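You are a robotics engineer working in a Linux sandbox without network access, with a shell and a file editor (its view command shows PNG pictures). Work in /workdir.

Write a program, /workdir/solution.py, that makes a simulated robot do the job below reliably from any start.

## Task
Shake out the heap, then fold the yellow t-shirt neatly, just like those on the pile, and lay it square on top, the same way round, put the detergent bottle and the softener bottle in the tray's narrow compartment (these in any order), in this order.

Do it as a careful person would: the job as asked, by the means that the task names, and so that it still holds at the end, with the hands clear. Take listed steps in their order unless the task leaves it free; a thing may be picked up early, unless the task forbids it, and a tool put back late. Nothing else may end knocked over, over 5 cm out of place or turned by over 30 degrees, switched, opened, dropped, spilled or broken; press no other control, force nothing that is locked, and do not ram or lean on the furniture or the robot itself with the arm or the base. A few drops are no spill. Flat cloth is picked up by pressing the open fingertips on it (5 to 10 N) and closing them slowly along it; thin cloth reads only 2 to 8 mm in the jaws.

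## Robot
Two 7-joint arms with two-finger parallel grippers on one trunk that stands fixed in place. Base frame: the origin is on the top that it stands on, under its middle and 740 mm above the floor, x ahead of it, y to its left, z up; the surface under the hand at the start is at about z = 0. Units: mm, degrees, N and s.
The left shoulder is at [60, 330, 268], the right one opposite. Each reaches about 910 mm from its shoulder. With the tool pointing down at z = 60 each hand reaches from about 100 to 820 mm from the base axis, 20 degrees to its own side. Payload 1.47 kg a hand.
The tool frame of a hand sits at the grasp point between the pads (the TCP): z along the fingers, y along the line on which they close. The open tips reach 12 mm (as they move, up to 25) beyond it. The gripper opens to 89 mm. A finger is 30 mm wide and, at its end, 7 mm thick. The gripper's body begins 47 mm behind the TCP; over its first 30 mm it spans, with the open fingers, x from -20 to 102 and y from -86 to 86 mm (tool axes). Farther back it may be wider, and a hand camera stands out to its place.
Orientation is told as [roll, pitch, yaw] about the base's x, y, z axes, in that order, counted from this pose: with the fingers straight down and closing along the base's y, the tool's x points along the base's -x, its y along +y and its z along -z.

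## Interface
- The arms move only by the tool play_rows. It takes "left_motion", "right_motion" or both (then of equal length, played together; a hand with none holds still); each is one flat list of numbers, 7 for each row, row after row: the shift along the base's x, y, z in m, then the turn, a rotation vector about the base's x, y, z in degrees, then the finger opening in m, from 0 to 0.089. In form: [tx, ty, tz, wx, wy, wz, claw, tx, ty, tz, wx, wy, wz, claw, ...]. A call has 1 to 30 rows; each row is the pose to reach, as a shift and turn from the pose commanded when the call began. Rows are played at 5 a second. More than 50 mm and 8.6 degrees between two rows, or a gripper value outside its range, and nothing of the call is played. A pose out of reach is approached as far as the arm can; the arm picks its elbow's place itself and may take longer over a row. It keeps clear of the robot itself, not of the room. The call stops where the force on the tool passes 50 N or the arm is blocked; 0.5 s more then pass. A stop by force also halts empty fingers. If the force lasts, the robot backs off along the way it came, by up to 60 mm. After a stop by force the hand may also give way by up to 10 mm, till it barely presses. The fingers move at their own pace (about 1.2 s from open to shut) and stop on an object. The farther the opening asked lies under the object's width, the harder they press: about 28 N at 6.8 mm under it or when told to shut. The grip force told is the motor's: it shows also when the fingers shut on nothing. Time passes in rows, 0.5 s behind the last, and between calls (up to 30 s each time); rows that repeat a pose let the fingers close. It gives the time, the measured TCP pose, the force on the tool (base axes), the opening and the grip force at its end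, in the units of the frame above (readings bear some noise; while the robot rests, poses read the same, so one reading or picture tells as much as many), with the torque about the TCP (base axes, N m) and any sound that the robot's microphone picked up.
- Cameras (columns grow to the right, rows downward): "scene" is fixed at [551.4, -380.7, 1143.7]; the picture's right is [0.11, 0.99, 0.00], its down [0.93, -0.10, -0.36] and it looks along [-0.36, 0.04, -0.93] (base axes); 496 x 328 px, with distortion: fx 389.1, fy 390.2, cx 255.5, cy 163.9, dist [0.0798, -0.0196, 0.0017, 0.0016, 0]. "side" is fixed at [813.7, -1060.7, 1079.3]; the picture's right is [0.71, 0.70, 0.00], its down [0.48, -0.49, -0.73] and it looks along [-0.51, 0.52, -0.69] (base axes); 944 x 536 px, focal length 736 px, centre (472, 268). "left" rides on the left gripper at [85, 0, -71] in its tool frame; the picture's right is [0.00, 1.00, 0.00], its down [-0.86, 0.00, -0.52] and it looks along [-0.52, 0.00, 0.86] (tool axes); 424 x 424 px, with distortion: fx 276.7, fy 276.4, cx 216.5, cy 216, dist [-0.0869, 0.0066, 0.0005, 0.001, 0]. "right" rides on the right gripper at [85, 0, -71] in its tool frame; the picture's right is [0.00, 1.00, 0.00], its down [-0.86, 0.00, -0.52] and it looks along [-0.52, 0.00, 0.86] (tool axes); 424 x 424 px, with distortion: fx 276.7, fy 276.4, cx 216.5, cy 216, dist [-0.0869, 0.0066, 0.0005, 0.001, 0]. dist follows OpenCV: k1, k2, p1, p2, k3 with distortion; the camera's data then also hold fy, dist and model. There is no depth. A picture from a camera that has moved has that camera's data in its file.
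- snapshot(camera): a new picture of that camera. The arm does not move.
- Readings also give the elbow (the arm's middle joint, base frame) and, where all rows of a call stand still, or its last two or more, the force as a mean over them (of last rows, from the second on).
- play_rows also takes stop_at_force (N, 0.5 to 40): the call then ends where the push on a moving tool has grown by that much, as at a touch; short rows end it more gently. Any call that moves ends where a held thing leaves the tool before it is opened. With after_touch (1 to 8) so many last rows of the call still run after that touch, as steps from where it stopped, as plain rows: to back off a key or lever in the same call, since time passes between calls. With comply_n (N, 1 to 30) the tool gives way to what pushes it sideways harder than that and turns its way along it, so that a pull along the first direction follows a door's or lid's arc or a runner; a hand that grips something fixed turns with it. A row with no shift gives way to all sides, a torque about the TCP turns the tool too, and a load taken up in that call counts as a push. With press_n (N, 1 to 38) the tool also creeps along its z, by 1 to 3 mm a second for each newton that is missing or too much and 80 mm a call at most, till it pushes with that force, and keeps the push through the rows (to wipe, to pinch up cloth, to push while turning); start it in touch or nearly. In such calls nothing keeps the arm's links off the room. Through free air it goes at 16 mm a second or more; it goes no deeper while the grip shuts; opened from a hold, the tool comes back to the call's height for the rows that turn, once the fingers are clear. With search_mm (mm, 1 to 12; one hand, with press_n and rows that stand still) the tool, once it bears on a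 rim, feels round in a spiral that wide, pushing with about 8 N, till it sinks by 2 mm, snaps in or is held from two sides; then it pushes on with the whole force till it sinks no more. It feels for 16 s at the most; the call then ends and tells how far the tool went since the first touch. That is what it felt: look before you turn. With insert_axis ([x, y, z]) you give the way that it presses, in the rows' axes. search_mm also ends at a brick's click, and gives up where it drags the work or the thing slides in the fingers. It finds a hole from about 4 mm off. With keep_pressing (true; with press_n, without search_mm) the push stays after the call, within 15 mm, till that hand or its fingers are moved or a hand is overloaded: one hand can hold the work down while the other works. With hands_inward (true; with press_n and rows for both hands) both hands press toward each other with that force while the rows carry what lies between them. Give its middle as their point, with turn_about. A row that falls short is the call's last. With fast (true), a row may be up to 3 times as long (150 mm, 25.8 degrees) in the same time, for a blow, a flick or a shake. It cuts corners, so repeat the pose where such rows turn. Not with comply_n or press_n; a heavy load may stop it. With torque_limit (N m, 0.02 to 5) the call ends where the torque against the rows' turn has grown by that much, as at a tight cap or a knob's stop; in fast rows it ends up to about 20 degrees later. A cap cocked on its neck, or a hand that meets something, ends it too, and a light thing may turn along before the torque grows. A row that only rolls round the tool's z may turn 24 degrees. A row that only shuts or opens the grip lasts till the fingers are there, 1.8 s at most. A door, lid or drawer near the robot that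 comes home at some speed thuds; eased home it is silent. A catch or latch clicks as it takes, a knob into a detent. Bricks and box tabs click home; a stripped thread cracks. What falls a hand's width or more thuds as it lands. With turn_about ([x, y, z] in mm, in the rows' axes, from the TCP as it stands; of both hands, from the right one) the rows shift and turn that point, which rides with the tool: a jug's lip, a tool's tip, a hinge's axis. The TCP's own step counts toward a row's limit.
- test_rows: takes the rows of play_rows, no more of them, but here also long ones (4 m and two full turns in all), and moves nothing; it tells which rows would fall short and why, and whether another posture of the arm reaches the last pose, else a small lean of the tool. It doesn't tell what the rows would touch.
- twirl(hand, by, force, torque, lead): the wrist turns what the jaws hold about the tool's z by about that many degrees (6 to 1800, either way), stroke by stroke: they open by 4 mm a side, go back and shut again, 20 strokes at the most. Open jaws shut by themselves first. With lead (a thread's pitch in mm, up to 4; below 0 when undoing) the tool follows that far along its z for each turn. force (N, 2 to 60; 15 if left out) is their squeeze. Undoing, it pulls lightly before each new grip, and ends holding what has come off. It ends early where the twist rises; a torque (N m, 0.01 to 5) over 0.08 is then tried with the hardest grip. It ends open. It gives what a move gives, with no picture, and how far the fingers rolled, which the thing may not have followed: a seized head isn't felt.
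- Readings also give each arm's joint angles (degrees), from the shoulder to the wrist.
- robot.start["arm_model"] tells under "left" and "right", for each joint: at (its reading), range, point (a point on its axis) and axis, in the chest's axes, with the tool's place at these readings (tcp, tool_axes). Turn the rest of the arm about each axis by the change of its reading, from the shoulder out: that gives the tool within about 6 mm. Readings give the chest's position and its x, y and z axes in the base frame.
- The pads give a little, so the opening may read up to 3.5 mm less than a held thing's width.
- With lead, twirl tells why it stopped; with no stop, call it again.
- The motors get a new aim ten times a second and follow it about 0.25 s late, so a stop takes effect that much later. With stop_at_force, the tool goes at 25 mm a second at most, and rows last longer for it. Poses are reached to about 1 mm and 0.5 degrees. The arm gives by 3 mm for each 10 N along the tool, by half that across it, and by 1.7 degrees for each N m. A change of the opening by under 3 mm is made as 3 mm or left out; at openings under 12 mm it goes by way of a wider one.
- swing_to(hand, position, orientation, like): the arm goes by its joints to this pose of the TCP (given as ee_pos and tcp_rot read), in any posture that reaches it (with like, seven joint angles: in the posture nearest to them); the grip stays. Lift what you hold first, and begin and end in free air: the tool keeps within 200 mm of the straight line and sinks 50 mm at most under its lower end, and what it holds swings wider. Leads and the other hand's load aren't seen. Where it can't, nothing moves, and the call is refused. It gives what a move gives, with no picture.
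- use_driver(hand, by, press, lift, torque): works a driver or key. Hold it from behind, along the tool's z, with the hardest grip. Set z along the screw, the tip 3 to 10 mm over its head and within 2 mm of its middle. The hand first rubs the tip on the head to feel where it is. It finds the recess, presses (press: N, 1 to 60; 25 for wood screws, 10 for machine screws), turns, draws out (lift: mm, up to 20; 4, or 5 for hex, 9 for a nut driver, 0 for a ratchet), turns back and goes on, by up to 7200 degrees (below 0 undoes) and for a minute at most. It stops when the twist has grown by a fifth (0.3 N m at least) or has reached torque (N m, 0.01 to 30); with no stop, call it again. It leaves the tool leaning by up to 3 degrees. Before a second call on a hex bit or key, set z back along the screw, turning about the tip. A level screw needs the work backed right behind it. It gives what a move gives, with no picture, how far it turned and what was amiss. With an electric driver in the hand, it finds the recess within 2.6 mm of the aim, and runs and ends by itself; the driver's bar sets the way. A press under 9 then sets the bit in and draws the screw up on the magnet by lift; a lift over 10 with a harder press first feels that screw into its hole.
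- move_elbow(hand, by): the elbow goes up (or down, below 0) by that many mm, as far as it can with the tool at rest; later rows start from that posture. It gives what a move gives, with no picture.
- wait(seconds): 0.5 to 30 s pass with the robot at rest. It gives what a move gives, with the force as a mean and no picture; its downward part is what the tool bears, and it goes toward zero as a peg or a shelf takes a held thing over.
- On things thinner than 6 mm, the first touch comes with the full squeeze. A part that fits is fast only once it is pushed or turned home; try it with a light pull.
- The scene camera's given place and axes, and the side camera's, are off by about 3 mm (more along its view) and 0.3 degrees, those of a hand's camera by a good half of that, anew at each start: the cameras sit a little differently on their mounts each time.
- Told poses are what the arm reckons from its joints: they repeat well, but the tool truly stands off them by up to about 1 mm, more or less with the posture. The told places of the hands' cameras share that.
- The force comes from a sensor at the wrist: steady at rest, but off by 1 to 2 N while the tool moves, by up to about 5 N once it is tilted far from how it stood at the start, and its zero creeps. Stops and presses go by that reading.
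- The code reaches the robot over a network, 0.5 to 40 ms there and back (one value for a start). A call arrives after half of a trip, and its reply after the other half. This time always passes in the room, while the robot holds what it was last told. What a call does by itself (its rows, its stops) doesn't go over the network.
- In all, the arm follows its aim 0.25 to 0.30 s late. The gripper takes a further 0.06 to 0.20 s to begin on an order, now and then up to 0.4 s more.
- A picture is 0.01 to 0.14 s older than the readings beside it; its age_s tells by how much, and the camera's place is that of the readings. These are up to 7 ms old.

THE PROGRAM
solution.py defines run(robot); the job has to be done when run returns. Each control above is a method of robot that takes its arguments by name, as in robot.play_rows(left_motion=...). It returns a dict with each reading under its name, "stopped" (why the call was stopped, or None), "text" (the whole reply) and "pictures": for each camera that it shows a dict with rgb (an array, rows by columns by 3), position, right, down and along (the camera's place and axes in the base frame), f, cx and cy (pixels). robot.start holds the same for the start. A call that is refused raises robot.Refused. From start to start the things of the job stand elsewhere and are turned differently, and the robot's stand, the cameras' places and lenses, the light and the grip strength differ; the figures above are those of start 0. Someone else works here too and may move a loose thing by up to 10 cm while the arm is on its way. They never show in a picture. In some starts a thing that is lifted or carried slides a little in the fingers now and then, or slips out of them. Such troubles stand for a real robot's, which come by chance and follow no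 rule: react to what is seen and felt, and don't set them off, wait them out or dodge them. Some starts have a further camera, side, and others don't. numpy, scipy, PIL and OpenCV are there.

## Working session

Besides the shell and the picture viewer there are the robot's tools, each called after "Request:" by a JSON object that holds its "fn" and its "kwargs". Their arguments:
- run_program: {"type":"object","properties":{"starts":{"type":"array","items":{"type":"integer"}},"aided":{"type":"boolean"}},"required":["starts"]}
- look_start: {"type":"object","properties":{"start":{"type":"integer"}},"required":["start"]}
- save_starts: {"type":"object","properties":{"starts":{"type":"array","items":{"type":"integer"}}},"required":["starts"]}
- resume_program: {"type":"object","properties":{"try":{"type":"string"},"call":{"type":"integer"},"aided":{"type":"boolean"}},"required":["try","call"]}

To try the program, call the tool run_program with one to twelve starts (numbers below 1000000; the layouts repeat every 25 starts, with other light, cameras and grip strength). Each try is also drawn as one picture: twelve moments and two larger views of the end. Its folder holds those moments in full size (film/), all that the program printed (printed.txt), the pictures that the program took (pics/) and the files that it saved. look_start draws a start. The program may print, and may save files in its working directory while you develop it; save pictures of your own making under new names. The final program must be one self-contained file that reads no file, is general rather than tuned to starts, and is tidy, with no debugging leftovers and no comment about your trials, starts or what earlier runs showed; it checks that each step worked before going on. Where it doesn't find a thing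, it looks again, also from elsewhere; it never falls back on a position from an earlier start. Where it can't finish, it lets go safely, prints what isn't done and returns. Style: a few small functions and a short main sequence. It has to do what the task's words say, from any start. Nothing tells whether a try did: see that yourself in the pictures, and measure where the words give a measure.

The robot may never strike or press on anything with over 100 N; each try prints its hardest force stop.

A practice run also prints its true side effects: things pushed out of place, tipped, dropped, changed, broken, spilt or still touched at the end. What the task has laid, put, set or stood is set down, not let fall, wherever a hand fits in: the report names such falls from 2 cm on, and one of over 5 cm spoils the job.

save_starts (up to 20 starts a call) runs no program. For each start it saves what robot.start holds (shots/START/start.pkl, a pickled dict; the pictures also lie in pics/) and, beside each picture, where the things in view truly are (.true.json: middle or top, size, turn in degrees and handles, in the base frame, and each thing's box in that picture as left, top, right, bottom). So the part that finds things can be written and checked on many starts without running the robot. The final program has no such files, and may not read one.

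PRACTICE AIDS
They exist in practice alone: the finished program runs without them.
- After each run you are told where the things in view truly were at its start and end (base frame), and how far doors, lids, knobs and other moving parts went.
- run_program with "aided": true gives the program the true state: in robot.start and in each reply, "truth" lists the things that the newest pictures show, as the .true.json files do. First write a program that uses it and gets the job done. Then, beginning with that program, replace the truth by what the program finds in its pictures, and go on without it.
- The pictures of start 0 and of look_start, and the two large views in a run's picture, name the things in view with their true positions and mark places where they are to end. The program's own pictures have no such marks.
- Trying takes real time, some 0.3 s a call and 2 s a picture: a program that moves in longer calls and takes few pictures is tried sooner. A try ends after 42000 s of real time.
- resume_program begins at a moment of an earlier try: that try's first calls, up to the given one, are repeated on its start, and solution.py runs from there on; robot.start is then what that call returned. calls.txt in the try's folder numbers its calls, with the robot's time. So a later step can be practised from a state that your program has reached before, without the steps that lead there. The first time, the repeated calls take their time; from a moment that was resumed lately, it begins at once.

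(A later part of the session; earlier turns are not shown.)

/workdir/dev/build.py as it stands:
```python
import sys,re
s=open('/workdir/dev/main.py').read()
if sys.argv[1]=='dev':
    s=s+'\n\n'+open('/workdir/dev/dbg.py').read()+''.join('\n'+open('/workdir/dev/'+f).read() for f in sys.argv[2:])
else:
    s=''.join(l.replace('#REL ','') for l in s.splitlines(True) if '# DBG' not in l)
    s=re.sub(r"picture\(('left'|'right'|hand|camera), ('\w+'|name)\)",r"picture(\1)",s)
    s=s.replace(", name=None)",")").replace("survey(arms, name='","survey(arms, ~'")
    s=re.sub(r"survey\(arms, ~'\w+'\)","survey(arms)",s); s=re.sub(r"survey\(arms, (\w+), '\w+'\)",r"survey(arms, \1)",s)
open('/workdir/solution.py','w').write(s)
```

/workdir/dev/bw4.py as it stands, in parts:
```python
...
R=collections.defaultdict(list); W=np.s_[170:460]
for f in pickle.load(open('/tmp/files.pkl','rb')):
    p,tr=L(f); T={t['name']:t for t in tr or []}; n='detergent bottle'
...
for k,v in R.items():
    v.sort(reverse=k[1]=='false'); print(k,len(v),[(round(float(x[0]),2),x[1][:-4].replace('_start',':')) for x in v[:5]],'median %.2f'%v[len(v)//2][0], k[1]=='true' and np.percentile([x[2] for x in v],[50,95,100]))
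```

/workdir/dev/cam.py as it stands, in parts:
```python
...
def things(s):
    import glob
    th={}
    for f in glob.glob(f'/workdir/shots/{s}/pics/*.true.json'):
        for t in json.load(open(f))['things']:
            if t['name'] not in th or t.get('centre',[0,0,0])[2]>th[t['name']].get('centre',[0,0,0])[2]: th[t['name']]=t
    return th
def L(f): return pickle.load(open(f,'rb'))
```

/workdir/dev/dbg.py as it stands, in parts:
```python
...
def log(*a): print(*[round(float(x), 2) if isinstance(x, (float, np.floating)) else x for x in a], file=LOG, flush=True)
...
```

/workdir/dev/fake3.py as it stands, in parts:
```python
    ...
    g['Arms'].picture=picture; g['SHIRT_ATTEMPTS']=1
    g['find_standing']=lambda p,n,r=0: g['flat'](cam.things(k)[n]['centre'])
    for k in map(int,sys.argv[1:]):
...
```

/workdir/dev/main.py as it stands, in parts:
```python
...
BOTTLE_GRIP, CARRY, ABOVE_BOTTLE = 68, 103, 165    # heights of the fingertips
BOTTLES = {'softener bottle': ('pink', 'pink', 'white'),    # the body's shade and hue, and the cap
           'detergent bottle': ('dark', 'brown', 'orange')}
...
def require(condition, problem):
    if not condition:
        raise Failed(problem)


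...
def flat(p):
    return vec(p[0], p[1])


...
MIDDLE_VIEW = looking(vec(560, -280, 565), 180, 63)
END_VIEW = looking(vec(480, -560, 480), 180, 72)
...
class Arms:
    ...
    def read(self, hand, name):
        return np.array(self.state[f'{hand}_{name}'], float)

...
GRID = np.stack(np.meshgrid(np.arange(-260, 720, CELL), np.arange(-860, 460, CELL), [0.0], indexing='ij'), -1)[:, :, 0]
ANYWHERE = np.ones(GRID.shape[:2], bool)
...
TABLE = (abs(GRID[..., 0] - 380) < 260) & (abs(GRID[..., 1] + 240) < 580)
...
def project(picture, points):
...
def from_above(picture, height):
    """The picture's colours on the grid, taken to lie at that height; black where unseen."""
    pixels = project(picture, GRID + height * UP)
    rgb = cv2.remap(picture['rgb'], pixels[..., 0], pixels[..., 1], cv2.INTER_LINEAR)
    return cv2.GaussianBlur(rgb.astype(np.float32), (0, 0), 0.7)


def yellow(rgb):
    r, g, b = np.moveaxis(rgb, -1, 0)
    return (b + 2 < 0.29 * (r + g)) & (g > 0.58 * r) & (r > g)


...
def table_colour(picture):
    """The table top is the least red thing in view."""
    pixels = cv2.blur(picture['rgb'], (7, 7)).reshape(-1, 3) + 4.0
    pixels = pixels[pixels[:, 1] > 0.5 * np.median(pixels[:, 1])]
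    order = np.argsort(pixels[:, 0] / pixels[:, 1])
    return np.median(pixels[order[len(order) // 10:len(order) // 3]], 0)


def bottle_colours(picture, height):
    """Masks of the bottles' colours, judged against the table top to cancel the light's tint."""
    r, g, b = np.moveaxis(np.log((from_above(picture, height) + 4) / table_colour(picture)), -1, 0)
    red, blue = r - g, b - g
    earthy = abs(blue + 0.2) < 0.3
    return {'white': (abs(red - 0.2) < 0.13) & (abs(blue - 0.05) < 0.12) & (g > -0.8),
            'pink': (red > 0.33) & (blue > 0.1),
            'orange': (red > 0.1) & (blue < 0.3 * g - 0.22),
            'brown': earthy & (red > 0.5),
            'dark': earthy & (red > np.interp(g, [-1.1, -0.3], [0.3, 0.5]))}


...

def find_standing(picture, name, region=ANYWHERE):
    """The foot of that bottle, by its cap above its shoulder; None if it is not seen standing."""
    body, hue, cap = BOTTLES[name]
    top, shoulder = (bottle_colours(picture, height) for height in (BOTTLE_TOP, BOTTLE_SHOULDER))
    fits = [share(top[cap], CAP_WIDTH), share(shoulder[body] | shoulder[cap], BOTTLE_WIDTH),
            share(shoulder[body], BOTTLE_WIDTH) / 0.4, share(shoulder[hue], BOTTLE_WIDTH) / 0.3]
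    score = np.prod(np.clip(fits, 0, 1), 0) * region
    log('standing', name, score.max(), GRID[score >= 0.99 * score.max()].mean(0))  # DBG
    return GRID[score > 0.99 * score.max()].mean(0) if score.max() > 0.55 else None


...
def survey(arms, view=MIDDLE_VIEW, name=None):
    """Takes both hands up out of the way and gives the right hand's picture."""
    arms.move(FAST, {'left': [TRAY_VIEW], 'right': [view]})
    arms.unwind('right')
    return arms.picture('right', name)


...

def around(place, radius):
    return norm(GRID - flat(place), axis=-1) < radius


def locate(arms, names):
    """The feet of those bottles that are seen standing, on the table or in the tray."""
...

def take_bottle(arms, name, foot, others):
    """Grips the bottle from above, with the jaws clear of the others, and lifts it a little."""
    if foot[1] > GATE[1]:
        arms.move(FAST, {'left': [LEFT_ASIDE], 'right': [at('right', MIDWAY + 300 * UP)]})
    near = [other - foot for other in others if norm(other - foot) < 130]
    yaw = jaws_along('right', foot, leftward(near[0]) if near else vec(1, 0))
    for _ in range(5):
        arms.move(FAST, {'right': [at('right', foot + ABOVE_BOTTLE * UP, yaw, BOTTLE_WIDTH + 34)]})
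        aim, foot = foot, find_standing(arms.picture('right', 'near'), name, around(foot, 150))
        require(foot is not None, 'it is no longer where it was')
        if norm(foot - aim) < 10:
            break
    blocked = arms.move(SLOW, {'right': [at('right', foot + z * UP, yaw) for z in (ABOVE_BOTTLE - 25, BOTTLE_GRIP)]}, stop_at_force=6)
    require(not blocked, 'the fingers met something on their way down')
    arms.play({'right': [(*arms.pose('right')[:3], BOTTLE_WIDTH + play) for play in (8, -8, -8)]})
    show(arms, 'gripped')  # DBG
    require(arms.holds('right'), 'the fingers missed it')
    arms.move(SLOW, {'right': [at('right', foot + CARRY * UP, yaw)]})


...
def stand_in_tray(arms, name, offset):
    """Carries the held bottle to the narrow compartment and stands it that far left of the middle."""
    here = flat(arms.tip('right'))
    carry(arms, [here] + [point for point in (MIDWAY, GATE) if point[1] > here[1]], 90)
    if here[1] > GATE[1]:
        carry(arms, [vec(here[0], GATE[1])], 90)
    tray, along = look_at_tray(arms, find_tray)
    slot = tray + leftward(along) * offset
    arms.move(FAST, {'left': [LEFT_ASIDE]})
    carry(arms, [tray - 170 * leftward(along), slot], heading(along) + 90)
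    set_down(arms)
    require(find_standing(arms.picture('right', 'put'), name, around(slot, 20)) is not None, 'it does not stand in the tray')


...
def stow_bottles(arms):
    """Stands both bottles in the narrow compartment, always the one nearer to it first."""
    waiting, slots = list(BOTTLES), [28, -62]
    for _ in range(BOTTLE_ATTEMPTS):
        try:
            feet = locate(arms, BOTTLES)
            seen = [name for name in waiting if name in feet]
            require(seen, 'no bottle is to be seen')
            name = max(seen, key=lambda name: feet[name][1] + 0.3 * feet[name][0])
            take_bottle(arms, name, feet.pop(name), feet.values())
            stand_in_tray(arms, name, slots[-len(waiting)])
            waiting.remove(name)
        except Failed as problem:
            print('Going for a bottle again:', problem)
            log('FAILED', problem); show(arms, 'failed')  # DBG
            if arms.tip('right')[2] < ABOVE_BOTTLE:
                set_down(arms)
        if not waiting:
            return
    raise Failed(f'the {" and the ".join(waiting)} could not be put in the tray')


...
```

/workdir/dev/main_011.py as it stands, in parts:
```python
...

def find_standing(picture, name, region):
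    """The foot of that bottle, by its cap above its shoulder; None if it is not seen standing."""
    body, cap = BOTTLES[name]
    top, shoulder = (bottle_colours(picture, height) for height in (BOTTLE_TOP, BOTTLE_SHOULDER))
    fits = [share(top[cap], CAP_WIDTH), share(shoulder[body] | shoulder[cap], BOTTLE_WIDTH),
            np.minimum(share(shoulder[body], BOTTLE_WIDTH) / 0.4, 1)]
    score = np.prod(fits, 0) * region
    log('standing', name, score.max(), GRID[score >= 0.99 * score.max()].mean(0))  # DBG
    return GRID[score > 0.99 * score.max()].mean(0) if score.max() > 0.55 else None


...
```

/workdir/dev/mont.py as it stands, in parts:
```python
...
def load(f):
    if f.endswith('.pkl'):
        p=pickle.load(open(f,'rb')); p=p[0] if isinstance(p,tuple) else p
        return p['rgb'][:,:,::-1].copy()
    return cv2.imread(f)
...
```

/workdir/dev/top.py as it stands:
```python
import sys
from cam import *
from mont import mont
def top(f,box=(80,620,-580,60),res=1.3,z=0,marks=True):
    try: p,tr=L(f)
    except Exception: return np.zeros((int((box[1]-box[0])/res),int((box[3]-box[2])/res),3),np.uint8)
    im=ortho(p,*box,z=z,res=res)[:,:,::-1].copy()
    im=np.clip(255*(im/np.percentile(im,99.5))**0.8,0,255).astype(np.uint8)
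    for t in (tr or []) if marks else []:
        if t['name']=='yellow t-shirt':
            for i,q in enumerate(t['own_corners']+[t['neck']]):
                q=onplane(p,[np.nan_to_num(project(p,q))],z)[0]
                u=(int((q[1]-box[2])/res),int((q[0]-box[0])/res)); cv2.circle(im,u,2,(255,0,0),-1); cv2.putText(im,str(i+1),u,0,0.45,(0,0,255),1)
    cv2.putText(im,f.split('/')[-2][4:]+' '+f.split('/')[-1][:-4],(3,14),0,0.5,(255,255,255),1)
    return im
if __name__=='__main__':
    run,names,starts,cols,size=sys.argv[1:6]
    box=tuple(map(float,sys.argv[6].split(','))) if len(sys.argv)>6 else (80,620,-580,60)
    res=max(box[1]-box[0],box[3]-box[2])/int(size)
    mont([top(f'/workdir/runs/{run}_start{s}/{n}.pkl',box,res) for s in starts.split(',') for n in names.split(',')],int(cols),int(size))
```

```bash
cd /workdir/dev; python3 - <<'EOF'
s=open('main.py').read()
def rep(a,b):
    global s
    assert s.count(a)==1,(a,s.count(a)); s=s.replace(a,b)
rep("b + 2 < 0.29 * (r + g)","b + 2 < 0.28 * (r + g)")
rep("(abs(red - 0.2) < 0.13) & (abs(blue - 0.05) < 0.12) & (g > -0.8)","(abs(red - 0.2) < 0.13) & (blue > -0.08 - 0.25 * g) & (blue < 0.17) & (g > -0.8)")
rep("(red > 0.33) & (blue > 0.1)","(red > 0.33) & (blue > -0.02 - 0.2 * g)")
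open('main.py','w').write(s)
EOF
cat > bw5.py <<'EOF'
import sys,glob,re,collections,pickle
from cam import *
g={'log':lambda *a:0}; exec(open('main.py').read(),g); globals().update({k:v for k,v in g.items() if k not in('project',)})
np.set_printoptions(precision=2,suppress=True,linewidth=220)
def feats(p,h):
    r,g_,b=np.moveaxis(np.log((from_above(p,h)+4)/table_colour(p)),-1,0); return r-g_,b-g_,g_
sh=share
R=collections.defaultdict(list); W=np.s_[170:460]
files=pickle.load(open('/tmp/files.pkl','rb'))+[f for f in glob.glob('/workdir/runs/015*/*.pkl') if re.search(r'/(bottles|near|put|final)[2-7]?\.pkl',f)]
for f in files:
    p,tr=L(f); T={t['name']:t for t in tr or []}; n='softener bottle'
    A,B=[[x[W] for x in feats(p,h)] for h in (127,88)]
    near=np.zeros(A[0].shape,bool)
    if n in T: c=flat(T[n]['centre']); near=around(c,90)[W]
    V={}
    for on,wh in {'w0':lambda F:(abs(F[0]-.2)<.13)&(abs(F[1]-.05)<.12)&(F[2]>-.8),'w1':lambda F:(abs(F[0]-.2)<.13)&(abs(F[1])<.17)&(F[2]>-.8),'w2':lambda F:(abs(F[0]-.2)<.13)&(F[1]<.17)&(F[1]>-.1-.15*F[2])&(F[2]>-.8)}.items():
        capt=sh(wh(A),25)
        for nm,m in {'p0':(B[0]>.33)&(B[1]>.1),'p1':(B[0]>.33)&(B[1]>-.15*B[2]-.02),'p2':(B[0]>.33)&(B[1]>0)}.items():
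            V[on,nm]=[capt,sh(m|wh(B),48),sh(m,48)/.4,sh(m,48)/.3]
    for k,fits in V.items():
        s=np.prod(np.clip(fits,0,1),0)*TABLE[W]
        if n not in T or T[n]['centre'][2]<70: R[k,'false'].append(((s*~near).max(),f[14:]))
        if n in T and T[n]['centre'][2]<70:
            uv=project(p,c+[0,0,110])
            if 30<uv[0]<394 and 30<uv[1]<(250 if abs(uv[0]-212)>100 else 340):
                s=s*near; R[k,'true'].append((s.max(),f[14:],norm(GRID[W][s>=.99*s.max()].mean(0)-c)))
for k,v in R.items():
    v.sort(reverse=k[1]=='false'); print(k,len(v),[(round(float(x[0]),2),x[1][:-4].replace('_start',':')) for x in v[:3]],'median %.2f'%v[len(v)//2][0], k[1]=='true' and np.percentile([x[2] for x in v],[50,95,100]))
EOF
time python3 bw5.py
```

```text
(('w0', 'p0'), 'false') 499 [(0.83, '011:54/near4'), (0.61, '011:52/near3'), (0.59, '011:54/near3')] median 0.00 False
(('w0', 'p0'), 'true') 342 [(0.26, '015:104/near5'), (0.35, '015:104/near6'), (0.38, '015:104/near7')] median 0.99 [ 2.92  6.32 10.44]
(('w0', 'p1'), 'false') 499 [(0.82, '011:54/near4'), (0.59, '011:54/near3'), (0.55, '013:89/put')] median 0.00 False
(('w0', 'p1'), 'true') 342 [(0.55, '011:51/final'), (0.7, '011:50/put2'), (0.76, '012:67/final')] median 1.00 [ 2.83  6.08 10.44]
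(('w0', 'p2'), 'false') 499 [(0.83, '011:54/near4'), (0.64, '011:52/near3'), (0.61, '013:89/put')] median 0.00 False
(('w0', 'p2'), 'true') 342 [(0.58, '011:51/final'), (0.76, '012:67/final'), (0.84, '011:50/put2')] median 1.00 [ 2.61  5.83 10.44]
(('w1', 'p0'), 'false') 499 [(0.83, '011:54/near4'), (0.61, '011:52/near3'), (0.59, '011:54/near3')] median 0.00 False
(('w1', 'p0'), 'true') 342 [(0.31, '015:104/near5'), (0.4, '015:104/near6'), (0.42, '015:104/put2')] median 0.99 [ 2.99  6.32 10.59]
(('w1', 'p1'), 'false') 499 [(0.82, '011:54/near4'), (0.59, '011:54/near3'), (0.55, '013:89/put')] median 0.00 False
(('w1', 'p1'), 'true') 342 [(0.55, '011:51/final'), (0.7, '011:50/put2'), (0.76, '012:67/final')] median 1.00 [ 2.83  6.08 10.59]
(('w1', 'p2'), 'false') 499 [(0.83, '011:54/near4'), (0.64, '011:52/near3'), (0.61, '013:89/put')] median 0.00 False
(('w1', 'p2'), 'true') 342 [(0.58, '011:51/final'), (0.76, '012:67/final'), (0.84, '011:50/put2')] median 1.00 [ 2.62  5.83 10.59]
(('w2', 'p0'), 'false') 499 [(0.83, '011:54/near4'), (0.6, '011:52/near3'), (0.59, '011:54/near3')] median 0.00 False
(('w2', 'p0'), 'true') 342 [(0.31, '015:104/near5'), (0.4, '015:104/near6'), (0.42, '015:104/put2')] median 0.99 [ 2.92  6.32 10.44]
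(('w2', 'p1'), 'false') 499 [(0.82, '011:54/near4'), (0.59, '011:54/near3'), (0.55, '013:89/put')] median 0.00 False
(('w2', 'p1'), 'true') 342 [(0.54, '011:51/final'), (0.7, '011:50/put2'), (0.76, '011:50/final')] median 1.00 [ 2.83  6.08 10.44]
(('w2', 'p2'), 'false') 499 [(0.83, '011:54/near4'), (0.63, '011:52/near3'), (0.61, '013:89/put')] median 0.00 False
(('w2', 'p2'), 'true') 342 [(0.57, '011:51/final'), (0.76, '012:67/final'), (0.84, '011:50/put2')] median 1.00 [ 2.61  5.83 10.44]
real	2m8.841s
user	2m4.953s
sys	0m4.750s
```

```bash
cd /workdir/dev; python3 - <<'EOF'
s=open('main.py').read()
def rep(a,b):
    global s
    assert s.count(a)==1,(a,s.count(a)); s=s.replace(a,b)
rep("(abs(red - 0.2) < 0.13) & (blue > -0.08 - 0.25 * g) & (blue < 0.17) & (g > -0.8)","(abs(red - 0.2) < 0.13) & (abs(blue) < 0.17) & (g > -0.8)")
rep("(red > 0.33) & (blue > -0.02 - 0.2 * g)","(abs(red - 0.58) < 0.25) & (blue > 0)")
rep('''def find_standing(picture, name, region=ANYWHERE):
    """The foot of that bottle, by its cap above its shoulder; None if it is not seen standing."""''','''def find_standing(picture, name, region):
    """The best score for that bottle's cap standing above its shoulder, and its foot there."""''')
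rep("    return GRID[score > 0.99 * score.max()].mean(0) if score.max() > 0.55 else None\n","    return score.max(), GRID[score >= 0.99 * score.max()].mean(0)\n")
a=s.index("def around(place, radius):"); b=s.index("def take_bottle(")
s=s[:a]+'''def locate(arms):
    """The feet of those bottles that are seen standing, on the table or in the tray."""
    best = dict.fromkeys(BOTTLES, (0, None))
    for hand, view in (('right', END_VIEW), ('left', END_VIEW), ('right', MIDDLE_VIEW)):
        picture = survey(arms, view, 'bottles') if hand == 'right' else arms.picture(hand, 'bottles')
        best = {name: max(best[name], find_standing(picture, name, TABLE), key=lambda fit: fit[0]) for name in best}
        if all(score > 0.8 for score, _ in best.values()):
            break
    return {name: foot for name, (score, foot) in best.items() if score > 0.5}


def look_closely(arms, name, place, radius):
    """The foot of the bottle that should stand within that radius, under the right hand."""
    score, foot = find_standing(arms.picture('right', 'near'), name, norm(GRID - place, axis=-1) < radius)
    require(score > 0.3, f'the {name} does not stand where it should')
    return foot


'''+s[b:]
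rep('''        aim, foot = foot, find_standing(arms.picture('right', 'near'), name, around(foot, 150))
        require(foot is not None, 'it is no longer where it was')
''','''        aim, foot = foot, look_closely(arms, name, foot, 150)
''')
rep('''    require(find_standing(arms.picture('right', 'put'), name, around(slot, 20)) is not None, 'it does not stand in the tray')
''','''    look_closely(arms, name, slot, 20)
''')
rep("feet = locate(arms, BOTTLES)","feet = locate(arms)")
open('main.py','w').write(s)
s=open('fake3.py').read()
s=s.replace("lambda p,n,r=0: g['flat'](cam.things(k)[n]['centre'])","lambda p,n,r=0: (1,g['flat'](cam.things(k)[n]['centre']))"); open('fake3.py','w').write(s)
EOF
cat > bw6.py <<'EOF'
import sys,glob,re,collections,pickle
from cam import *
g={'log':lambda *a:0}; exec(open('main.py').read(),g); globals().update({k:v for k,v in g.items() if k not in('project',)})
np.set_printoptions(precision=2,suppress=True,linewidth=220)
around=lambda c,r:norm(GRID-c,axis=-1)<r
R=collections.defaultdict(list)
files=[f for f in glob.glob(f'/workdir/runs/{sys.argv[1]}*/*.pkl') if re.search(r'/(bottles|near|put|final)[2-5]?\.pkl',f)]
for f in files:
  p,tr=L(f); T={t['name']:t for t in tr or []}
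  for n in BOTTLES:
    if n in T and T[n]['centre'][2]>70: continue
    near=around(flat(T[n]['centre']),90) if n in T else ~ANYWHERE
    sc,q=find_standing(p,n,TABLE&~near); R[n,'false'].append((sc,f[14:],q))
    if n in T:
        c=flat(T[n]['centre']); uv=project(p,c+[0,0,110])
        if 30<uv[0]<394 and 30<uv[1]<(250 if abs(uv[0]-212)>100 else 340):
            sc,q=find_standing(p,n,near); R[n,'true'].append((sc,f[14:],norm(q-c)))
for k,v in R.items():
    v.sort(reverse=k[1]=='false',key=lambda x:x[0]); print(k,len(v),[(round(float(x[0]),2),x[1][:-4].replace('_start',':'),np.round(x[2]).tolist()) for x in v[:4]],'median %.2f'%v[len(v)//2][0], k[1]=='true' and np.percentile([x[2] for x in v],[50,95,100]))
EOF
time python3 bw6.py '01[135]'; python3 build.py dev; python3 fake3.py 0 | tail -3
```

```text
('softener bottle', 'false') 315 [(0.78, '011:54/near4', [384.0, -399.0, 0.0]), (0.63, '011:52/near3', [396.0, -543.0, 0.0]), (0.6, '013:89/put', [142.0, 142.0, 0.0]), (0.56, '011:54/near3', [426.0, -594.0, 0.0])] median 0.00 False
('detergent bottle', 'false') 315 [(0.63, '011:56/put2', [249.0, 226.0, 0.0]), (0.43, '011:59/put2', [254.0, 190.0, 0.0]), (0.38, '011:53/put2', [346.0, 180.0, 0.0]), (0.35, '011:59/put', [260.0, 225.0, 0.0])] median 0.00 False
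('detergent bottle', 'true') 224 [(0.75, '013:97/final', 2.0), (0.76, '013:97/bottles5', 2.0), (0.77, '013:94/put2', 1.0), (0.78, '013:97/bottles3', 2.0)] median 0.90 [2.24 5.   9.43]
('softener bottle', 'true') 216 [(0.58, '011:51/final', 8.0), (0.84, '011:50/put2', 1.0), (0.89, '011:50/put', 3.0), (0.91, '011:50/final', 4.0)] median 1.00 [2.59 5.98 9.06]
call 56 ['stack:670', 'fold_shirt:703'] near 0 11 parts 5.0 4.0 [323. -22. 209.] [488.   7. 209.]
call 58 ['let_go:502', 'stack:671'] near 3 17 parts 9.0 7.0 [296. 225. 234.] [458. 203. 213.]
  time 165 calls 128
real	2m10.252s
user	1m51.647s
sys	0m20.658s
```

Request:
{"fn": "run_program", "kwargs": {"starts": [123,124,125,126,127,128,129,130,131,133,134,135], "aided": true}}

```text
start 123: the program ran to its end; ended at 237 s after 135 calls; force stops 0; side effects: none; picture: runs/020_start123/film.png
truly, at the start (base frame, mm): yellow t-shirt middle [39.0, -615.0, 32.0], its own corners (two of the hem, then the upper outer ends) [[116.0, -593.0, 1.0], [46.0, -617.0, 1.0], [-31.0, -529.0, 1.0], [110.0, -678.0, 1.0]], the middle of its top edge [-48.0, -611.0, 5.0], 20% lying open; detergent bottle middle [529.0, -633.0, 64.0], turned 86.0 degrees; tray's narrow compartment top [309.0, 134.0, 4.0], turned 86.0 degrees; softener bottle middle [369.0, -632.0, 64.0], turned 106.0 degrees; folded yellow t-shirt middle [481.0, 125.0, 35.0], turned 87.0 degrees; folded yellow t-shirt middle [474.0, 127.0, 14.0], turned 86.0 degrees; brown offer tray middle [437.0, 126.0, 8.0], turned 86.0 degrees
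truly, at the end (base frame, mm): yellow t-shirt middle [487.0, 122.0, 57.0], its own corners (two of the hem, then the upper outer ends) [[396.0, 119.0, 56.0], [411.0, 134.0, 49.0], [472.0, 96.0, 59.0], [442.0, 177.0, 47.0]], the middle of its top edge [370.0, 124.0, 51.0], 28% lying open; detergent bottle middle [310.0, 161.0, 68.0], turned -99.0 degrees; tray's narrow compartment top [309.0, 134.0, 4.0], turned 86.0 degrees; softener bottle middle [304.0, 70.0, 68.0], turned -79.0 degrees; folded yellow t-shirt middle [481.0, 125.0, 35.0], turned 87.0 degrees; folded yellow t-shirt middle [474.0, 127.0, 14.0], turned 86.0 degrees; brown offer tray middle [438.0, 126.0, 8.0], turned 86.0 degrees

start 124: the program ran to its end; ended at 264 s after 148 calls; force stops 0; side effects: none; picture: runs/020_start124/film.png
truly, at the start (base frame, mm): yellow t-shirt middle [145.0, -657.0, 32.0], its own corners (two of the hem, then the upper outer ends) [[222.0, -677.0, 1.0], [151.0, -662.0, 1.0], [128.0, -548.0, 1.0], [175.0, -747.0, 1.0]], the middle of its top edge [72.0, -610.0, 5.0], 20% lying open; detergent bottle middle [480.0, -645.0, 64.0], turned 96.0 degrees; tray's narrow compartment top [313.0, 144.0, 4.0], turned 92.0 degrees; softener bottle middle [387.0, -657.0, 64.0], turned 100.0 degrees; folded yellow t-shirt middle [485.0, 150.0, 35.0], turned 92.0 degrees; folded yellow t-shirt middle [476.0, 148.0, 14.0], turned 91.0 degrees; brown offer tray middle [442.0, 147.0, 8.0], turned 92.0 degrees
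truly, at the end (base frame, mm): yellow t-shirt middle [497.0, 152.0, 57.0], its own corners (two of the hem, then the upper outer ends) [[413.0, 135.0, 49.0], [424.0, 165.0, 48.0], [486.0, 143.0, 59.0], [451.0, 212.0, 48.0]], the middle of its top edge [381.0, 149.0, 47.0], 28% lying open; detergent bottle middle [311.0, 167.0, 68.0], turned 180.0 degrees; tray's narrow compartment top [313.0, 143.0, 4.0], turned 92.0 degrees; softener bottle middle [312.0, 78.0, 68.0], turned -79.0 degrees; folded yellow t-shirt middle [485.0, 150.0, 35.0], turned 92.0 degrees; folded yellow t-shirt middle [476.0, 148.0, 14.0], turned 91.0 degrees; brown offer tray middle [442.0, 147.0, 8.0], turned 92.0 degrees

start 125: the program ran to its end; ended at 306 s after 177 calls; force stops 0; side effects: none; picture: runs/020_start125/film.png
truly, at the start (base frame, mm): yellow t-shirt middle [-52.0, -624.0, 32.0], its own corners (two of the hem, then the upper outer ends) [[24.0, -647.0, 1.0], [-47.0, -629.0, 1.0], [-64.0, -514.0, 1.0], [-27.0, -715.0, 1.0]], the middle of its top edge [-123.0, -573.0, 5.0], 21% lying open; detergent bottle middle [376.0, -640.0, 64.0], turned 95.0 degrees; tray's narrow compartment top [198.0, 102.0, 4.0], turned 100.0 degrees; softener bottle middle [279.0, -656.0, 64.0], turned 106.0 degrees; folded yellow t-shirt middle [367.0, 134.0, 35.0], turned 101.0 degrees; folded yellow t-shirt middle [359.0, 127.0, 14.0], turned 100.0 degrees; brown offer tray middle [325.0, 125.0, 8.0], turned 100.0 degrees
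truly, at the end (base frame, mm): yellow t-shirt middle [376.0, 139.0, 57.0], its own corners (two of the hem, then the upper outer ends) [[294.0, 114.0, 47.0], [296.0, 131.0, 47.0], [353.0, 118.0, 57.0], [338.0, 193.0, 47.0]], the middle of its top edge [266.0, 112.0, 48.0], 27% lying open; detergent bottle middle [191.0, 132.0, 68.0], turned -179.0 degrees; tray's narrow compartment top [199.0, 102.0, 4.0], turned 100.0 degrees; softener bottle middle [208.0, 39.0, 68.0], turned 127.0 degrees; folded yellow t-shirt middle [367.0, 134.0, 35.0], turned 101.0 degrees; folded yellow t-shirt middle [359.0, 127.0, 14.0], turned 100.0 degrees; brown offer tray middle [325.0, 125.0, 8.0], turned 100.0 degrees
Going for a bottle again: stopped in row 7 (right hand): the held thing left the tool; the commanded pose is now the measured one
Going for a bottle again: stopped in row 1 (right hand): the held thing left the tool; the commanded pose is now the measured one
Going for a bottle again: stopped in row 25 (right hand): the held thing left the tool; the commanded pose is now the measured one
Going for a bottle again: stopped in row 6 (right hand): the held thing left the tool; the commanded pose is now the measured one

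start 126: the program ran to its end; ended at 232 s after 134 calls; force stops 0; side effects: none; picture: runs/020_start126/film.png
truly, at the start (base frame, mm): yellow t-shirt middle [-13.0, -678.0, 32.0], its own corners (two of the hem, then the upper outer ends) [[65.0, -661.0, 1.0], [-5.0, -680.0, 1.0], [-77.0, -588.0, 1.0], [54.0, -745.0, 1.0]], the middle of its top edge [-99.0, -668.0, 5.0], 20% lying open; detergent bottle middle [380.0, -658.0, 64.0], turned 109.0 degrees; tray's narrow compartment top [204.0, 181.0, 4.0], turned 84.0 degrees; softener bottle middle [265.0, -627.0, 64.0], turned 61.0 degrees; folded yellow t-shirt middle [375.0, 166.0, 35.0], turned 85.0 degrees; folded yellow t-shirt middle [369.0, 170.0, 14.0], turned 84.0 degrees; brown offer tray middle [332.0, 169.0, 8.0], turned 84.0 degrees
truly, at the end (base frame, mm): yellow t-shirt middle [383.0, 166.0, 57.0], its own corners (two of the hem, then the upper outer ends) [[293.0, 161.0, 47.0], [309.0, 192.0, 47.0], [368.0, 160.0, 63.0], [355.0, 228.0, 47.0]], the middle of its top edge [265.0, 175.0, 47.0], 28% lying open; detergent bottle middle [208.0, 205.0, 68.0], turned -150.0 degrees; tray's narrow compartment top [204.0, 181.0, 4.0], turned 84.0 degrees; softener bottle middle [199.0, 114.0, 68.0], turned -122.0 degrees; folded yellow t-shirt middle [376.0, 166.0, 35.0], turned 85.0 degrees; folded yellow t-shirt middle [369.0, 170.0, 14.0], turned 84.0 degrees; brown offer tray middle [332.0, 169.0, 8.0], turned 84.0 degrees

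start 127: the program ran to its end; ended at 245 s after 134 calls; force stops 0; side effects: none; picture: runs/020_start127/film.png
truly, at the start (base frame, mm): yellow t-shirt middle [-25.0, -558.0, 32.0], its own corners (two of the hem, then the upper outer ends) [[54.0, -569.0, 1.0], [-19.0, -562.0, 1.0], [-54.0, -451.0, 1.0], [14.0, -644.0, 1.0]], the middle of its top edge [-103.0, -518.0, 5.0], 21% lying open; detergent bottle middle [439.0, -654.0, 64.0], turned 101.0 degrees; tray's narrow compartment top [215.0, 173.0, 4.0], turned 90.0 degrees; softener bottle middle [309.0, -655.0, 64.0], turned 109.0 degrees; folded yellow t-shirt middle [387.0, 174.0, 35.0], turned 90.0 degrees; folded yellow t-shirt middle [380.0, 173.0, 14.0], turned 89.0 degrees; brown offer tray middle [344.0, 173.0, 8.0], turned 90.0 degrees
truly, at the end (base frame, mm): yellow t-shirt middle [392.0, 177.0, 57.0], its own corners (two of the hem, then the upper outer ends) [[296.0, 155.0, 47.0], [321.0, 176.0, 48.0], [370.0, 142.0, 56.0], [357.0, 233.0, 48.0]], the middle of its top edge [276.0, 182.0, 47.0], 27% lying open; detergent bottle middle [212.0, 201.0, 68.0], turned -170.0 degrees; tray's narrow compartment top [216.0, 173.0, 4.0], turned 90.0 degrees; softener bottle middle [211.0, 108.0, 68.0], turned -71.0 degrees; folded yellow t-shirt middle [388.0, 174.0, 35.0], turned 90.0 degrees; folded yellow t-shirt middle [381.0, 173.0, 14.0], turned 89.0 degrees; brown offer tray middle [344.0, 173.0, 8.0], turned 90.0 degrees

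start 128: the program ran to its end; ended at 242 s after 134 calls; force stops 0; side effects: none; picture: runs/020_start128/film.png
truly, at the start (base frame, mm): yellow t-shirt middle [37.0, -564.0, 32.0], its own corners (two of the hem, then the upper outer ends) [[116.0, -567.0, 1.0], [43.0, -568.0, 1.0], [-2.0, -461.0, 1.0], [84.0, -646.0, 1.0]], the middle of its top edge [-44.0, -533.0, 5.0], 21% lying open; detergent bottle middle [531.0, -630.0, 64.0], turned 75.0 degrees; tray's narrow compartment top [300.0, 149.0, 4.0], turned 95.0 degrees; softener bottle middle [439.0, -651.0, 64.0], turned 98.0 degrees; folded yellow t-shirt middle [471.0, 166.0, 35.0], turned 96.0 degrees; folded yellow t-shirt middle [463.0, 161.0, 14.0], turned 95.0 degrees; brown offer tray middle [428.0, 161.0, 8.0], turned 95.0 degrees
truly, at the end (base frame, mm): yellow t-shirt middle [486.0, 170.0, 57.0], its own corners (two of the hem, then the upper outer ends) [[398.0, 156.0, 47.0], [387.0, 161.0, 47.0], [479.0, 153.0, 56.0], [455.0, 226.0, 47.0]], the middle of its top edge [376.0, 159.0, 57.0], 27% lying open; detergent bottle middle [294.0, 180.0, 68.0], turned 158.0 degrees; tray's narrow compartment top [301.0, 149.0, 4.0], turned 95.0 degrees; softener bottle middle [301.0, 85.0, 68.0], turned -75.0 degrees; folded yellow t-shirt middle [472.0, 166.0, 35.0], turned 96.0 degrees; folded yellow t-shirt middle [463.0, 161.0, 14.0], turned 95.0 degrees; brown offer tray middle [429.0, 161.0, 8.0], turned 95.0 degrees

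start 129: the program ran to its end; ended at 275 s after 145 calls; force stops 0; side effects: none; picture: runs/020_start129/film.png
truly, at the start (base frame, mm): yellow t-shirt middle [72.0, -638.0, 32.0], its own corners (two of the hem, then the upper outer ends) [[151.0, -631.0, 1.0], [79.0, -642.0, 1.0], [19.0, -542.0, 1.0], [130.0, -713.0, 1.0]], the middle of its top edge [-12.0, -619.0, 5.0], 21% lying open; detergent bottle middle [539.0, -629.0, 64.0], turned 75.0 degrees; tray's narrow compartment top [296.0, 155.0, 4.0], turned 92.0 degrees; softener bottle middle [355.0, -641.0, 64.0], turned 111.0 degrees; folded yellow t-shirt middle [468.0, 162.0, 35.0], turned 92.0 degrees; brown offer tray middle [425.0, 159.0, 8.0], turned 92.0 degrees; folded yellow t-shirt middle [459.0, 159.0, 14.0], turned 91.0 degrees
truly, at the end (base frame, mm): yellow t-shirt middle [479.0, 162.0, 57.0], its own corners (two of the hem, then the upper outer ends) [[389.0, 127.0, 47.0], [429.0, 170.0, 57.0], [448.0, 156.0, 57.0], [455.0, 225.0, 47.0]], the middle of its top edge [359.0, 144.0, 47.0], 28% lying open; detergent bottle middle [293.0, 179.0, 68.0], turned 46.0 degrees; tray's narrow compartment top [297.0, 155.0, 4.0], turned 92.0 degrees; softener bottle middle [296.0, 87.0, 68.0], turned -68.0 degrees; folded yellow t-shirt middle [468.0, 162.0, 35.0], turned 92.0 degrees; folded yellow t-shirt middle [459.0, 159.0, 14.0], turned 91.0 degrees; brown offer tray middle [425.0, 159.0, 8.0], turned 92.0 degrees
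Going for a bottle again: stopped in row 21 (right hand): the held thing left the tool; the commanded pose is now the measured one

start 130: the program ran to its end; ended at 246 s after 135 calls; force stops 0; side effects: none; picture: runs/020_start130/film.png
truly, at the start (base frame, mm): yellow t-shirt middle [66.0, -649.0, 32.0], its own corners (two of the hem, then the upper outer ends) [[144.0, -635.0, 1.0], [73.0, -651.0, 1.0], [5.0, -557.0, 1.0], [130.0, -718.0, 1.0]], the middle of its top edge [-20.0, -636.0, 5.0], 20% lying open; detergent bottle middle [513.0, -639.0, 64.0], turned 114.0 degrees; tray's narrow compartment top [294.0, 143.0, 4.0], turned 90.0 degrees; softener bottle middle [374.0, -629.0, 64.0], turned 98.0 degrees; folded yellow t-shirt middle [465.0, 146.0, 35.0], turned 91.0 degrees; folded yellow t-shirt middle [458.0, 145.0, 14.0], turned 90.0 degrees; brown offer tray middle [422.0, 144.0, 8.0], turned 90.0 degrees
truly, at the end (base frame, mm): yellow t-shirt middle [485.0, 145.0, 57.0], its own corners (two of the hem, then the upper outer ends) [[392.0, 143.0, 47.0], [386.0, 153.0, 47.0], [474.0, 117.0, 61.0], [472.0, 196.0, 47.0]], the middle of its top edge [375.0, 145.0, 55.0], 27% lying open; detergent bottle middle [294.0, 176.0, 68.0], turned -66.0 degrees; tray's narrow compartment top [294.0, 143.0, 4.0], turned 90.0 degrees; softener bottle middle [293.0, 84.0, 68.0], turned -82.0 degrees; folded yellow t-shirt middle [466.0, 146.0, 35.0], turned 91.0 degrees; folded yellow t-shirt middle [458.0, 145.0, 14.0], turned 90.0 degrees; brown offer tray middle [422.0, 144.0, 8.0], turned 90.0 degrees
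truly, parts that move: door lever turns from 0 (shut) to 40 (open) degrees: -0 at the start, -0 to -0 on the way, -0 at the end

start 131: the program ran to its end; ended at 174 s after 93 calls; force stops 0; side effects: offer tee on the floor; picture: runs/020_start131/film.png
truly, at the start (base frame, mm): yellow t-shirt middle [44.0, -648.0, 32.0], its own corners (two of the hem, then the upper outer ends) [[123.0, -647.0, 1.0], [50.0, -652.0, 1.0], [-2.0, -548.0, 1.0], [96.0, -727.0, 1.0]], the middle of its top edge [-39.0, -622.0, 5.0], 21% lying open; detergent bottle middle [423.0, -660.0, 64.0], turned 79.0 degrees; tray's narrow compartment top [198.0, 204.0, 4.0], turned 78.0 degrees; softener bottle middle [287.0, -651.0, 64.0], turned 97.0 degrees; folded yellow t-shirt middle [366.0, 168.0, 35.0], turned 78.0 degrees; folded yellow t-shirt middle [360.0, 174.0, 14.0], turned 77.0 degrees; brown offer tray middle [324.0, 176.0, 8.0], turned 78.0 degrees
truly, at the end (base frame, mm): yellow t-shirt middle [486.0, -204.0, -722.0], its own corners (two of the hem, then the upper outer ends) [[531.0, -453.0, -731.0], [457.0, -229.0, -738.0], [442.0, -7.0, -730.0], [438.0, -308.0, -739.0]], the middle of its top edge [439.0, -79.0, -719.0], 29% lying open; detergent bottle middle [205.0, 235.0, 68.0], turned -113.0 degrees; tray's narrow compartment top [198.0, 206.0, 4.0], turned 78.0 degrees; softener bottle middle [184.0, 145.0, 68.0], turned -95.0 degrees; folded yellow t-shirt middle [366.0, 171.0, 35.0], turned 78.0 degrees; folded yellow t-shirt middle [360.0, 176.0, 14.0], turned 77.0 degrees; brown offer tray middle [324.0, 178.0, 8.0], turned 78.0 degrees
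Starting the shirt again: the front of the shirt does not show
Starting the shirt again: the fingers do not catch the cloth
Not done: the shirt could not be folded neatly

start 133: the program ran to its end; ended at 279 s after 159 calls; force stops 0; side effects: none; picture: runs/020_start133/film.png
truly, at the start (base frame, mm): yellow t-shirt middle [52.0, -559.0, 32.0], its own corners (two of the hem, then the upper outer ends) [[130.0, -575.0, 1.0], [57.0, -564.0, 1.0], [29.0, -451.0, 1.0], [86.0, -648.0, 1.0]], the middle of its top edge [-24.0, -516.0, 5.0], 21% lying open; detergent bottle middle [506.0, -631.0, 64.0], turned 84.0 degrees; tray's narrow compartment top [310.0, 144.0, 4.0], turned 86.0 degrees; softener bottle middle [387.0, -647.0, 64.0], turned 79.0 degrees; folded yellow t-shirt middle [482.0, 133.0, 35.0], turned 86.0 degrees; folded yellow t-shirt middle [475.0, 136.0, 14.0], turned 85.0 degrees; brown offer tray middle [438.0, 135.0, 8.0], turned 86.0 degrees
truly, at the end (base frame, mm): yellow t-shirt middle [489.0, 135.0, 57.0], its own corners (two of the hem, then the upper outer ends) [[401.0, 137.0, 47.0], [405.0, 148.0, 47.0], [463.0, 115.0, 60.0], [469.0, 197.0, 47.0]], the middle of its top edge [373.0, 140.0, 47.0], 27% lying open; detergent bottle middle [314.0, 175.0, 68.0], turned -11.0 degrees; tray's narrow compartment top [311.0, 144.0, 4.0], turned 86.0 degrees; softener bottle middle [307.0, 80.0, 68.0], turned -103.0 degrees; folded yellow t-shirt middle [482.0, 133.0, 35.0], turned 86.0 degrees; folded yellow t-shirt middle [475.0, 136.0, 14.0], turned 85.0 degrees; brown offer tray middle [439.0, 135.0, 8.0], turned 86.0 degrees
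Going for a bottle again: stopped in row 20 (right hand): the held thing left the tool; the commanded pose is now the measured one
Going for a bottle again: stopped in row 1 (right hand): the held thing left the tool; the commanded pose is now the measured one

start 134: the program ran to its end; ended at 710 s after 486 calls; force stops 0; side effects: none; picture: runs/020_start134/film.png
truly, at the start (base frame, mm): yellow t-shirt middle [-62.0, -656.0, 32.0], its own corners (two of the hem, then the upper outer ends) [[16.0, -641.0, 1.0], [-55.0, -658.0, 1.0], [-123.0, -564.0, 1.0], [3.0, -725.0, 1.0]], the middle of its top edge [-148.0, -644.0, 5.0], 21% lying open; detergent bottle middle [394.0, -654.0, 64.0], turned 69.0 degrees; tray's narrow compartment top [211.0, 164.0, 4.0], turned 87.0 degrees; softener bottle middle [287.0, -659.0, 64.0], turned 89.0 degrees; folded yellow t-shirt middle [382.0, 155.0, 35.0], turned 87.0 degrees; folded yellow t-shirt middle [375.0, 157.0, 14.0], turned 86.0 degrees; brown offer tray middle [339.0, 156.0, 8.0], turned 87.0 degrees
truly, at the end (base frame, mm): yellow t-shirt middle [392.0, 156.0, 57.0], its own corners (two of the hem, then the upper outer ends) [[300.0, 159.0, 47.0], [302.0, 166.0, 47.0], [369.0, 138.0, 54.0], [372.0, 223.0, 48.0]], the middle of its top edge [279.0, 156.0, 53.0], 27% lying open; detergent bottle middle [209.0, 191.0, 68.0], turned 97.0 degrees; tray's narrow compartment top [211.0, 164.0, 4.0], turned 87.0 degrees; softener bottle middle [215.0, -28.0, 24.0], turned 53.0 degrees; folded yellow t-shirt middle [383.0, 155.0, 35.0], turned 87.0 degrees; folded yellow t-shirt middle [376.0, 157.0, 14.0], turned 86.0 degrees; brown offer tray middle [339.0, 156.0, 8.0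], turned 87.0 degrees
truly, parts that move: door lever turns from 0 (shut) to 40 (open) degrees: -0 at the start, -0 to -0 on the way, -0 at the end
Going for a bottle again: stopped in row 23 (right hand): the held thing left the tool; the commanded pose is now the measured one
Going for a bottle again: stopped in row 20 (right hand): the held thing left the tool; the commanded pose is now the measured one
Going for a bottle again: stopped in row 30 (right hand): the held thing left the tool; the commanded pose is now the measured one
Going for a bottle again: stopped in row 5 (right hand): the held thing left the tool; the commanded pose is now the measured one
Going for a bottle again: the fingers missed it
Going for a bottle again: the fingers missed it
Going for a bottle again: the fingers missed it
Going for a bottle again: the fingers missed it
Going for a bottle again: the fingers missed it
Going for a bottle again: the fingers missed it
Going for a bottle again: the fingers missed it
Going for a bottle again: the fingers missed it
Going for a bottle again: the fingers missed it
Going for a bottle again: the fingers missed it
Going for a bottle again: the fingers missed it
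Going for a bottle again: the fingers missed it
Going for a bottle again: the fingers missed it
Going for a bottle again: the fingers missed it
Going for a bottle again: the fingers missed it
Going for a bottle again: the fingers missed it
Going for a bottle again: the fingers missed it
Going for a bottle again: the softener bottle does not stand where it should
Going for a bottle again: the fingers missed it
Not done: the softener bottle could not be put in the tray

start 135: the program ran to its end; ended at 239 s after 133 calls; force stops 0; side effects: none; picture: runs/020_start135/film.png
truly, at the start (base frame, mm): yellow t-shirt middle [-60.0, -575.0, 32.0], its own corners (two of the hem, then the upper outer ends) [[18.0, -563.0, 1.0], [-53.0, -577.0, 1.0], [-119.0, -481.0, 1.0], [2.0, -646.0, 1.0]], the middle of its top edge [-146.0, -560.0, 5.0], 21% lying open; detergent bottle middle [412.0, -630.0, 64.0], turned 62.0 degrees; tray's narrow compartment top [196.0, 191.0, 4.0], turned 83.0 degrees; softener bottle middle [294.0, -642.0, 64.0], turned 102.0 degrees; folded yellow t-shirt middle [367.0, 171.0, 35.0], turned 83.0 degrees; folded yellow t-shirt middle [361.0, 176.0, 14.0], turned 82.0 degrees; brown offer tray middle [324.0, 174.0, 8.0], turned 83.0 degrees
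truly, at the end (base frame, mm): yellow t-shirt middle [380.0, 168.0, 57.0], its own corners (two of the hem, then the upper outer ends) [[285.0, 157.0, 47.0], [308.0, 169.0, 47.0], [367.0, 160.0, 58.0], [362.0, 230.0, 47.0]], the middle of its top edge [266.0, 178.0, 47.0], 28% lying open; detergent bottle middle [198.0, 220.0, 68.0], turned 140.0 degrees; tray's narrow compartment top [197.0, 191.0, 4.0], turned 83.0 degrees; softener bottle middle [187.0, 126.0, 68.0], turned -86.0 degrees; folded yellow t-shirt middle [367.0, 171.0, 35.0], turned 83.0 degrees; folded yellow t-shirt middle [361.0, 176.0, 14.0], turned 82.0 degrees; brown offer tray middle [324.0, 174.0, 8.0], turned 83.0 degrees
```

```bash
cd /workdir/dev; grep -vE "^(TEXT|   [lr] )" ../runs/020_start131/log.txt | head -48 | cut -c1-150; python3 top.py 020 heap,drag,A,A2,B,find3,heap2,drag2,A3,A4,B2,find5 131 4 380 -100,700,-780,120
```

```text
TRUTH find [[123, -647, 1], [50, -652, 1], [-2, -548, 1], [96, -727, 1], [-39, -622, 5]] {'top_z': 111.0, 'lies_open': 0.21}
PIC find call 2
TRUTH find [[123, -647, 1], [50, -652, 1], [-2, -548, 1], [96, -727, 1], [-39, -622, 5]] {'top_z': 111.0, 'lies_open': 0.21}
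PIC find2 call 4
TRUTH heap [[123, -647, 1], [50, -652, 1], [-2, -548, 1], [96, -727, 1], [-39, -622, 5]] {'top_z': 111.0, 'lies_open': 0.21}
PIC heap call 6
TIME pinched 10.6 93 call 9
TRUTH drag [[358, -223, 30], [330, -120, 10], [384, -99, 1], [356, -528, 66], [459, -312, 3]] {'top_z': 74.0, 'lies_open': 0.45}
PIC drag call 14
TIME pinched 33.9 667 call 17
span 419.9 0.4
span 449.9 0.85
span 464.9 0.8
span 479.9 1.45
span 494.9 3.1
TRUTH A [[463, -436, 2], [474, -134, 13], [219, -37, 9], [207, -497, 18], [295, -266, 6]] {'top_z': 26.0, 'lies_open': 0.7}
PIC A call 27
hem 0.94 [ 476. -280.    0.] 178.0
TIME pinched 57.5 1103 call 30
TIME hem up 64.8 1230 call 33
TRUTH hem_side [[207, -374, 456], [201, -128, 479], [241, -94, 139], [193, -403, 113], [223, -239, 44]] {'top_z': 488.0, 'lies_open': 0.16}
PIC hem_side call 34
TIME laid B 68.9 1316 call 35
TRUTH B [[529, -453, -731], [457, -228, -738], [442, -7, -729], [487, -302, -710], [451, -85, -720]] {'top_z': -680.0, 'lies_open': 0.25}
PIC B call 39
FAILED the front of the shirt does not show
TIME failed 74.1 1414 call 39
TRUTH find [[531, -453, -731], [457, -229, -738], [442, -7, -730], [438, -308, -739], [440, -78, -718]] {'top_z': -684.0, 'lies_open': 0.29}
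PIC find3 call 41
TRUTH find [[531, -453, -731], [457, -229, -738], [442, -7, -730], [438, -308, -739], [439, -79, -719]] {'top_z': -684.0, 'lies_open': 0.29}
PIC find4 call 43
TRUTH None [[531, -453, -731], [457, -229, -738], [442, -7, -730], [438, -308, -739], [439, -79, -719]] {'top_z': -684.0, 'lies_open': 0.29}
TIME pinched 86.1 1462 call 48
TIME pinched 91.0 1471 call 51
TIME pinched 96.4 1482 call 54
FAILED the fingers do not catch the cloth
TIME failed 98.3 1489 call 55
TRUTH bottles [[531, -453, -731], [457, -229, -738], [442, -7, -730], [438, -308, -739], [439, -79, -719]] {'top_z': -684.0, 'lies_open': 0.29}
PIC bottles call 59
standing softener bottle 1.0 [ 288.  -650.5    0. ]
standing detergent bottle 0.87 [ 423. -658.    0.]
TRUTH near [[531, -453, -731], [457, -229, -738], [442, -7, -730], [438, -308, -739], [439, -79, -719]] {'top_z': -684.0, 'lies_open': 0.29}
PIC near call 61
standing detergent bottle 0.87 [ 424. -660.    0.]
TIME gripped 114.3 1519 call 63
TRUTH tray [[531, -453, -731], [457, -229, -738], [442, -7, -730], [438, -308, -739], [439, -79, -719]] {'top_z': -684.0, 'lies_open': 0.29}
MOVED detergent bottle [ 423. -660.   64.] [299. -99.  98.] 0
PIC tray call 67
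```

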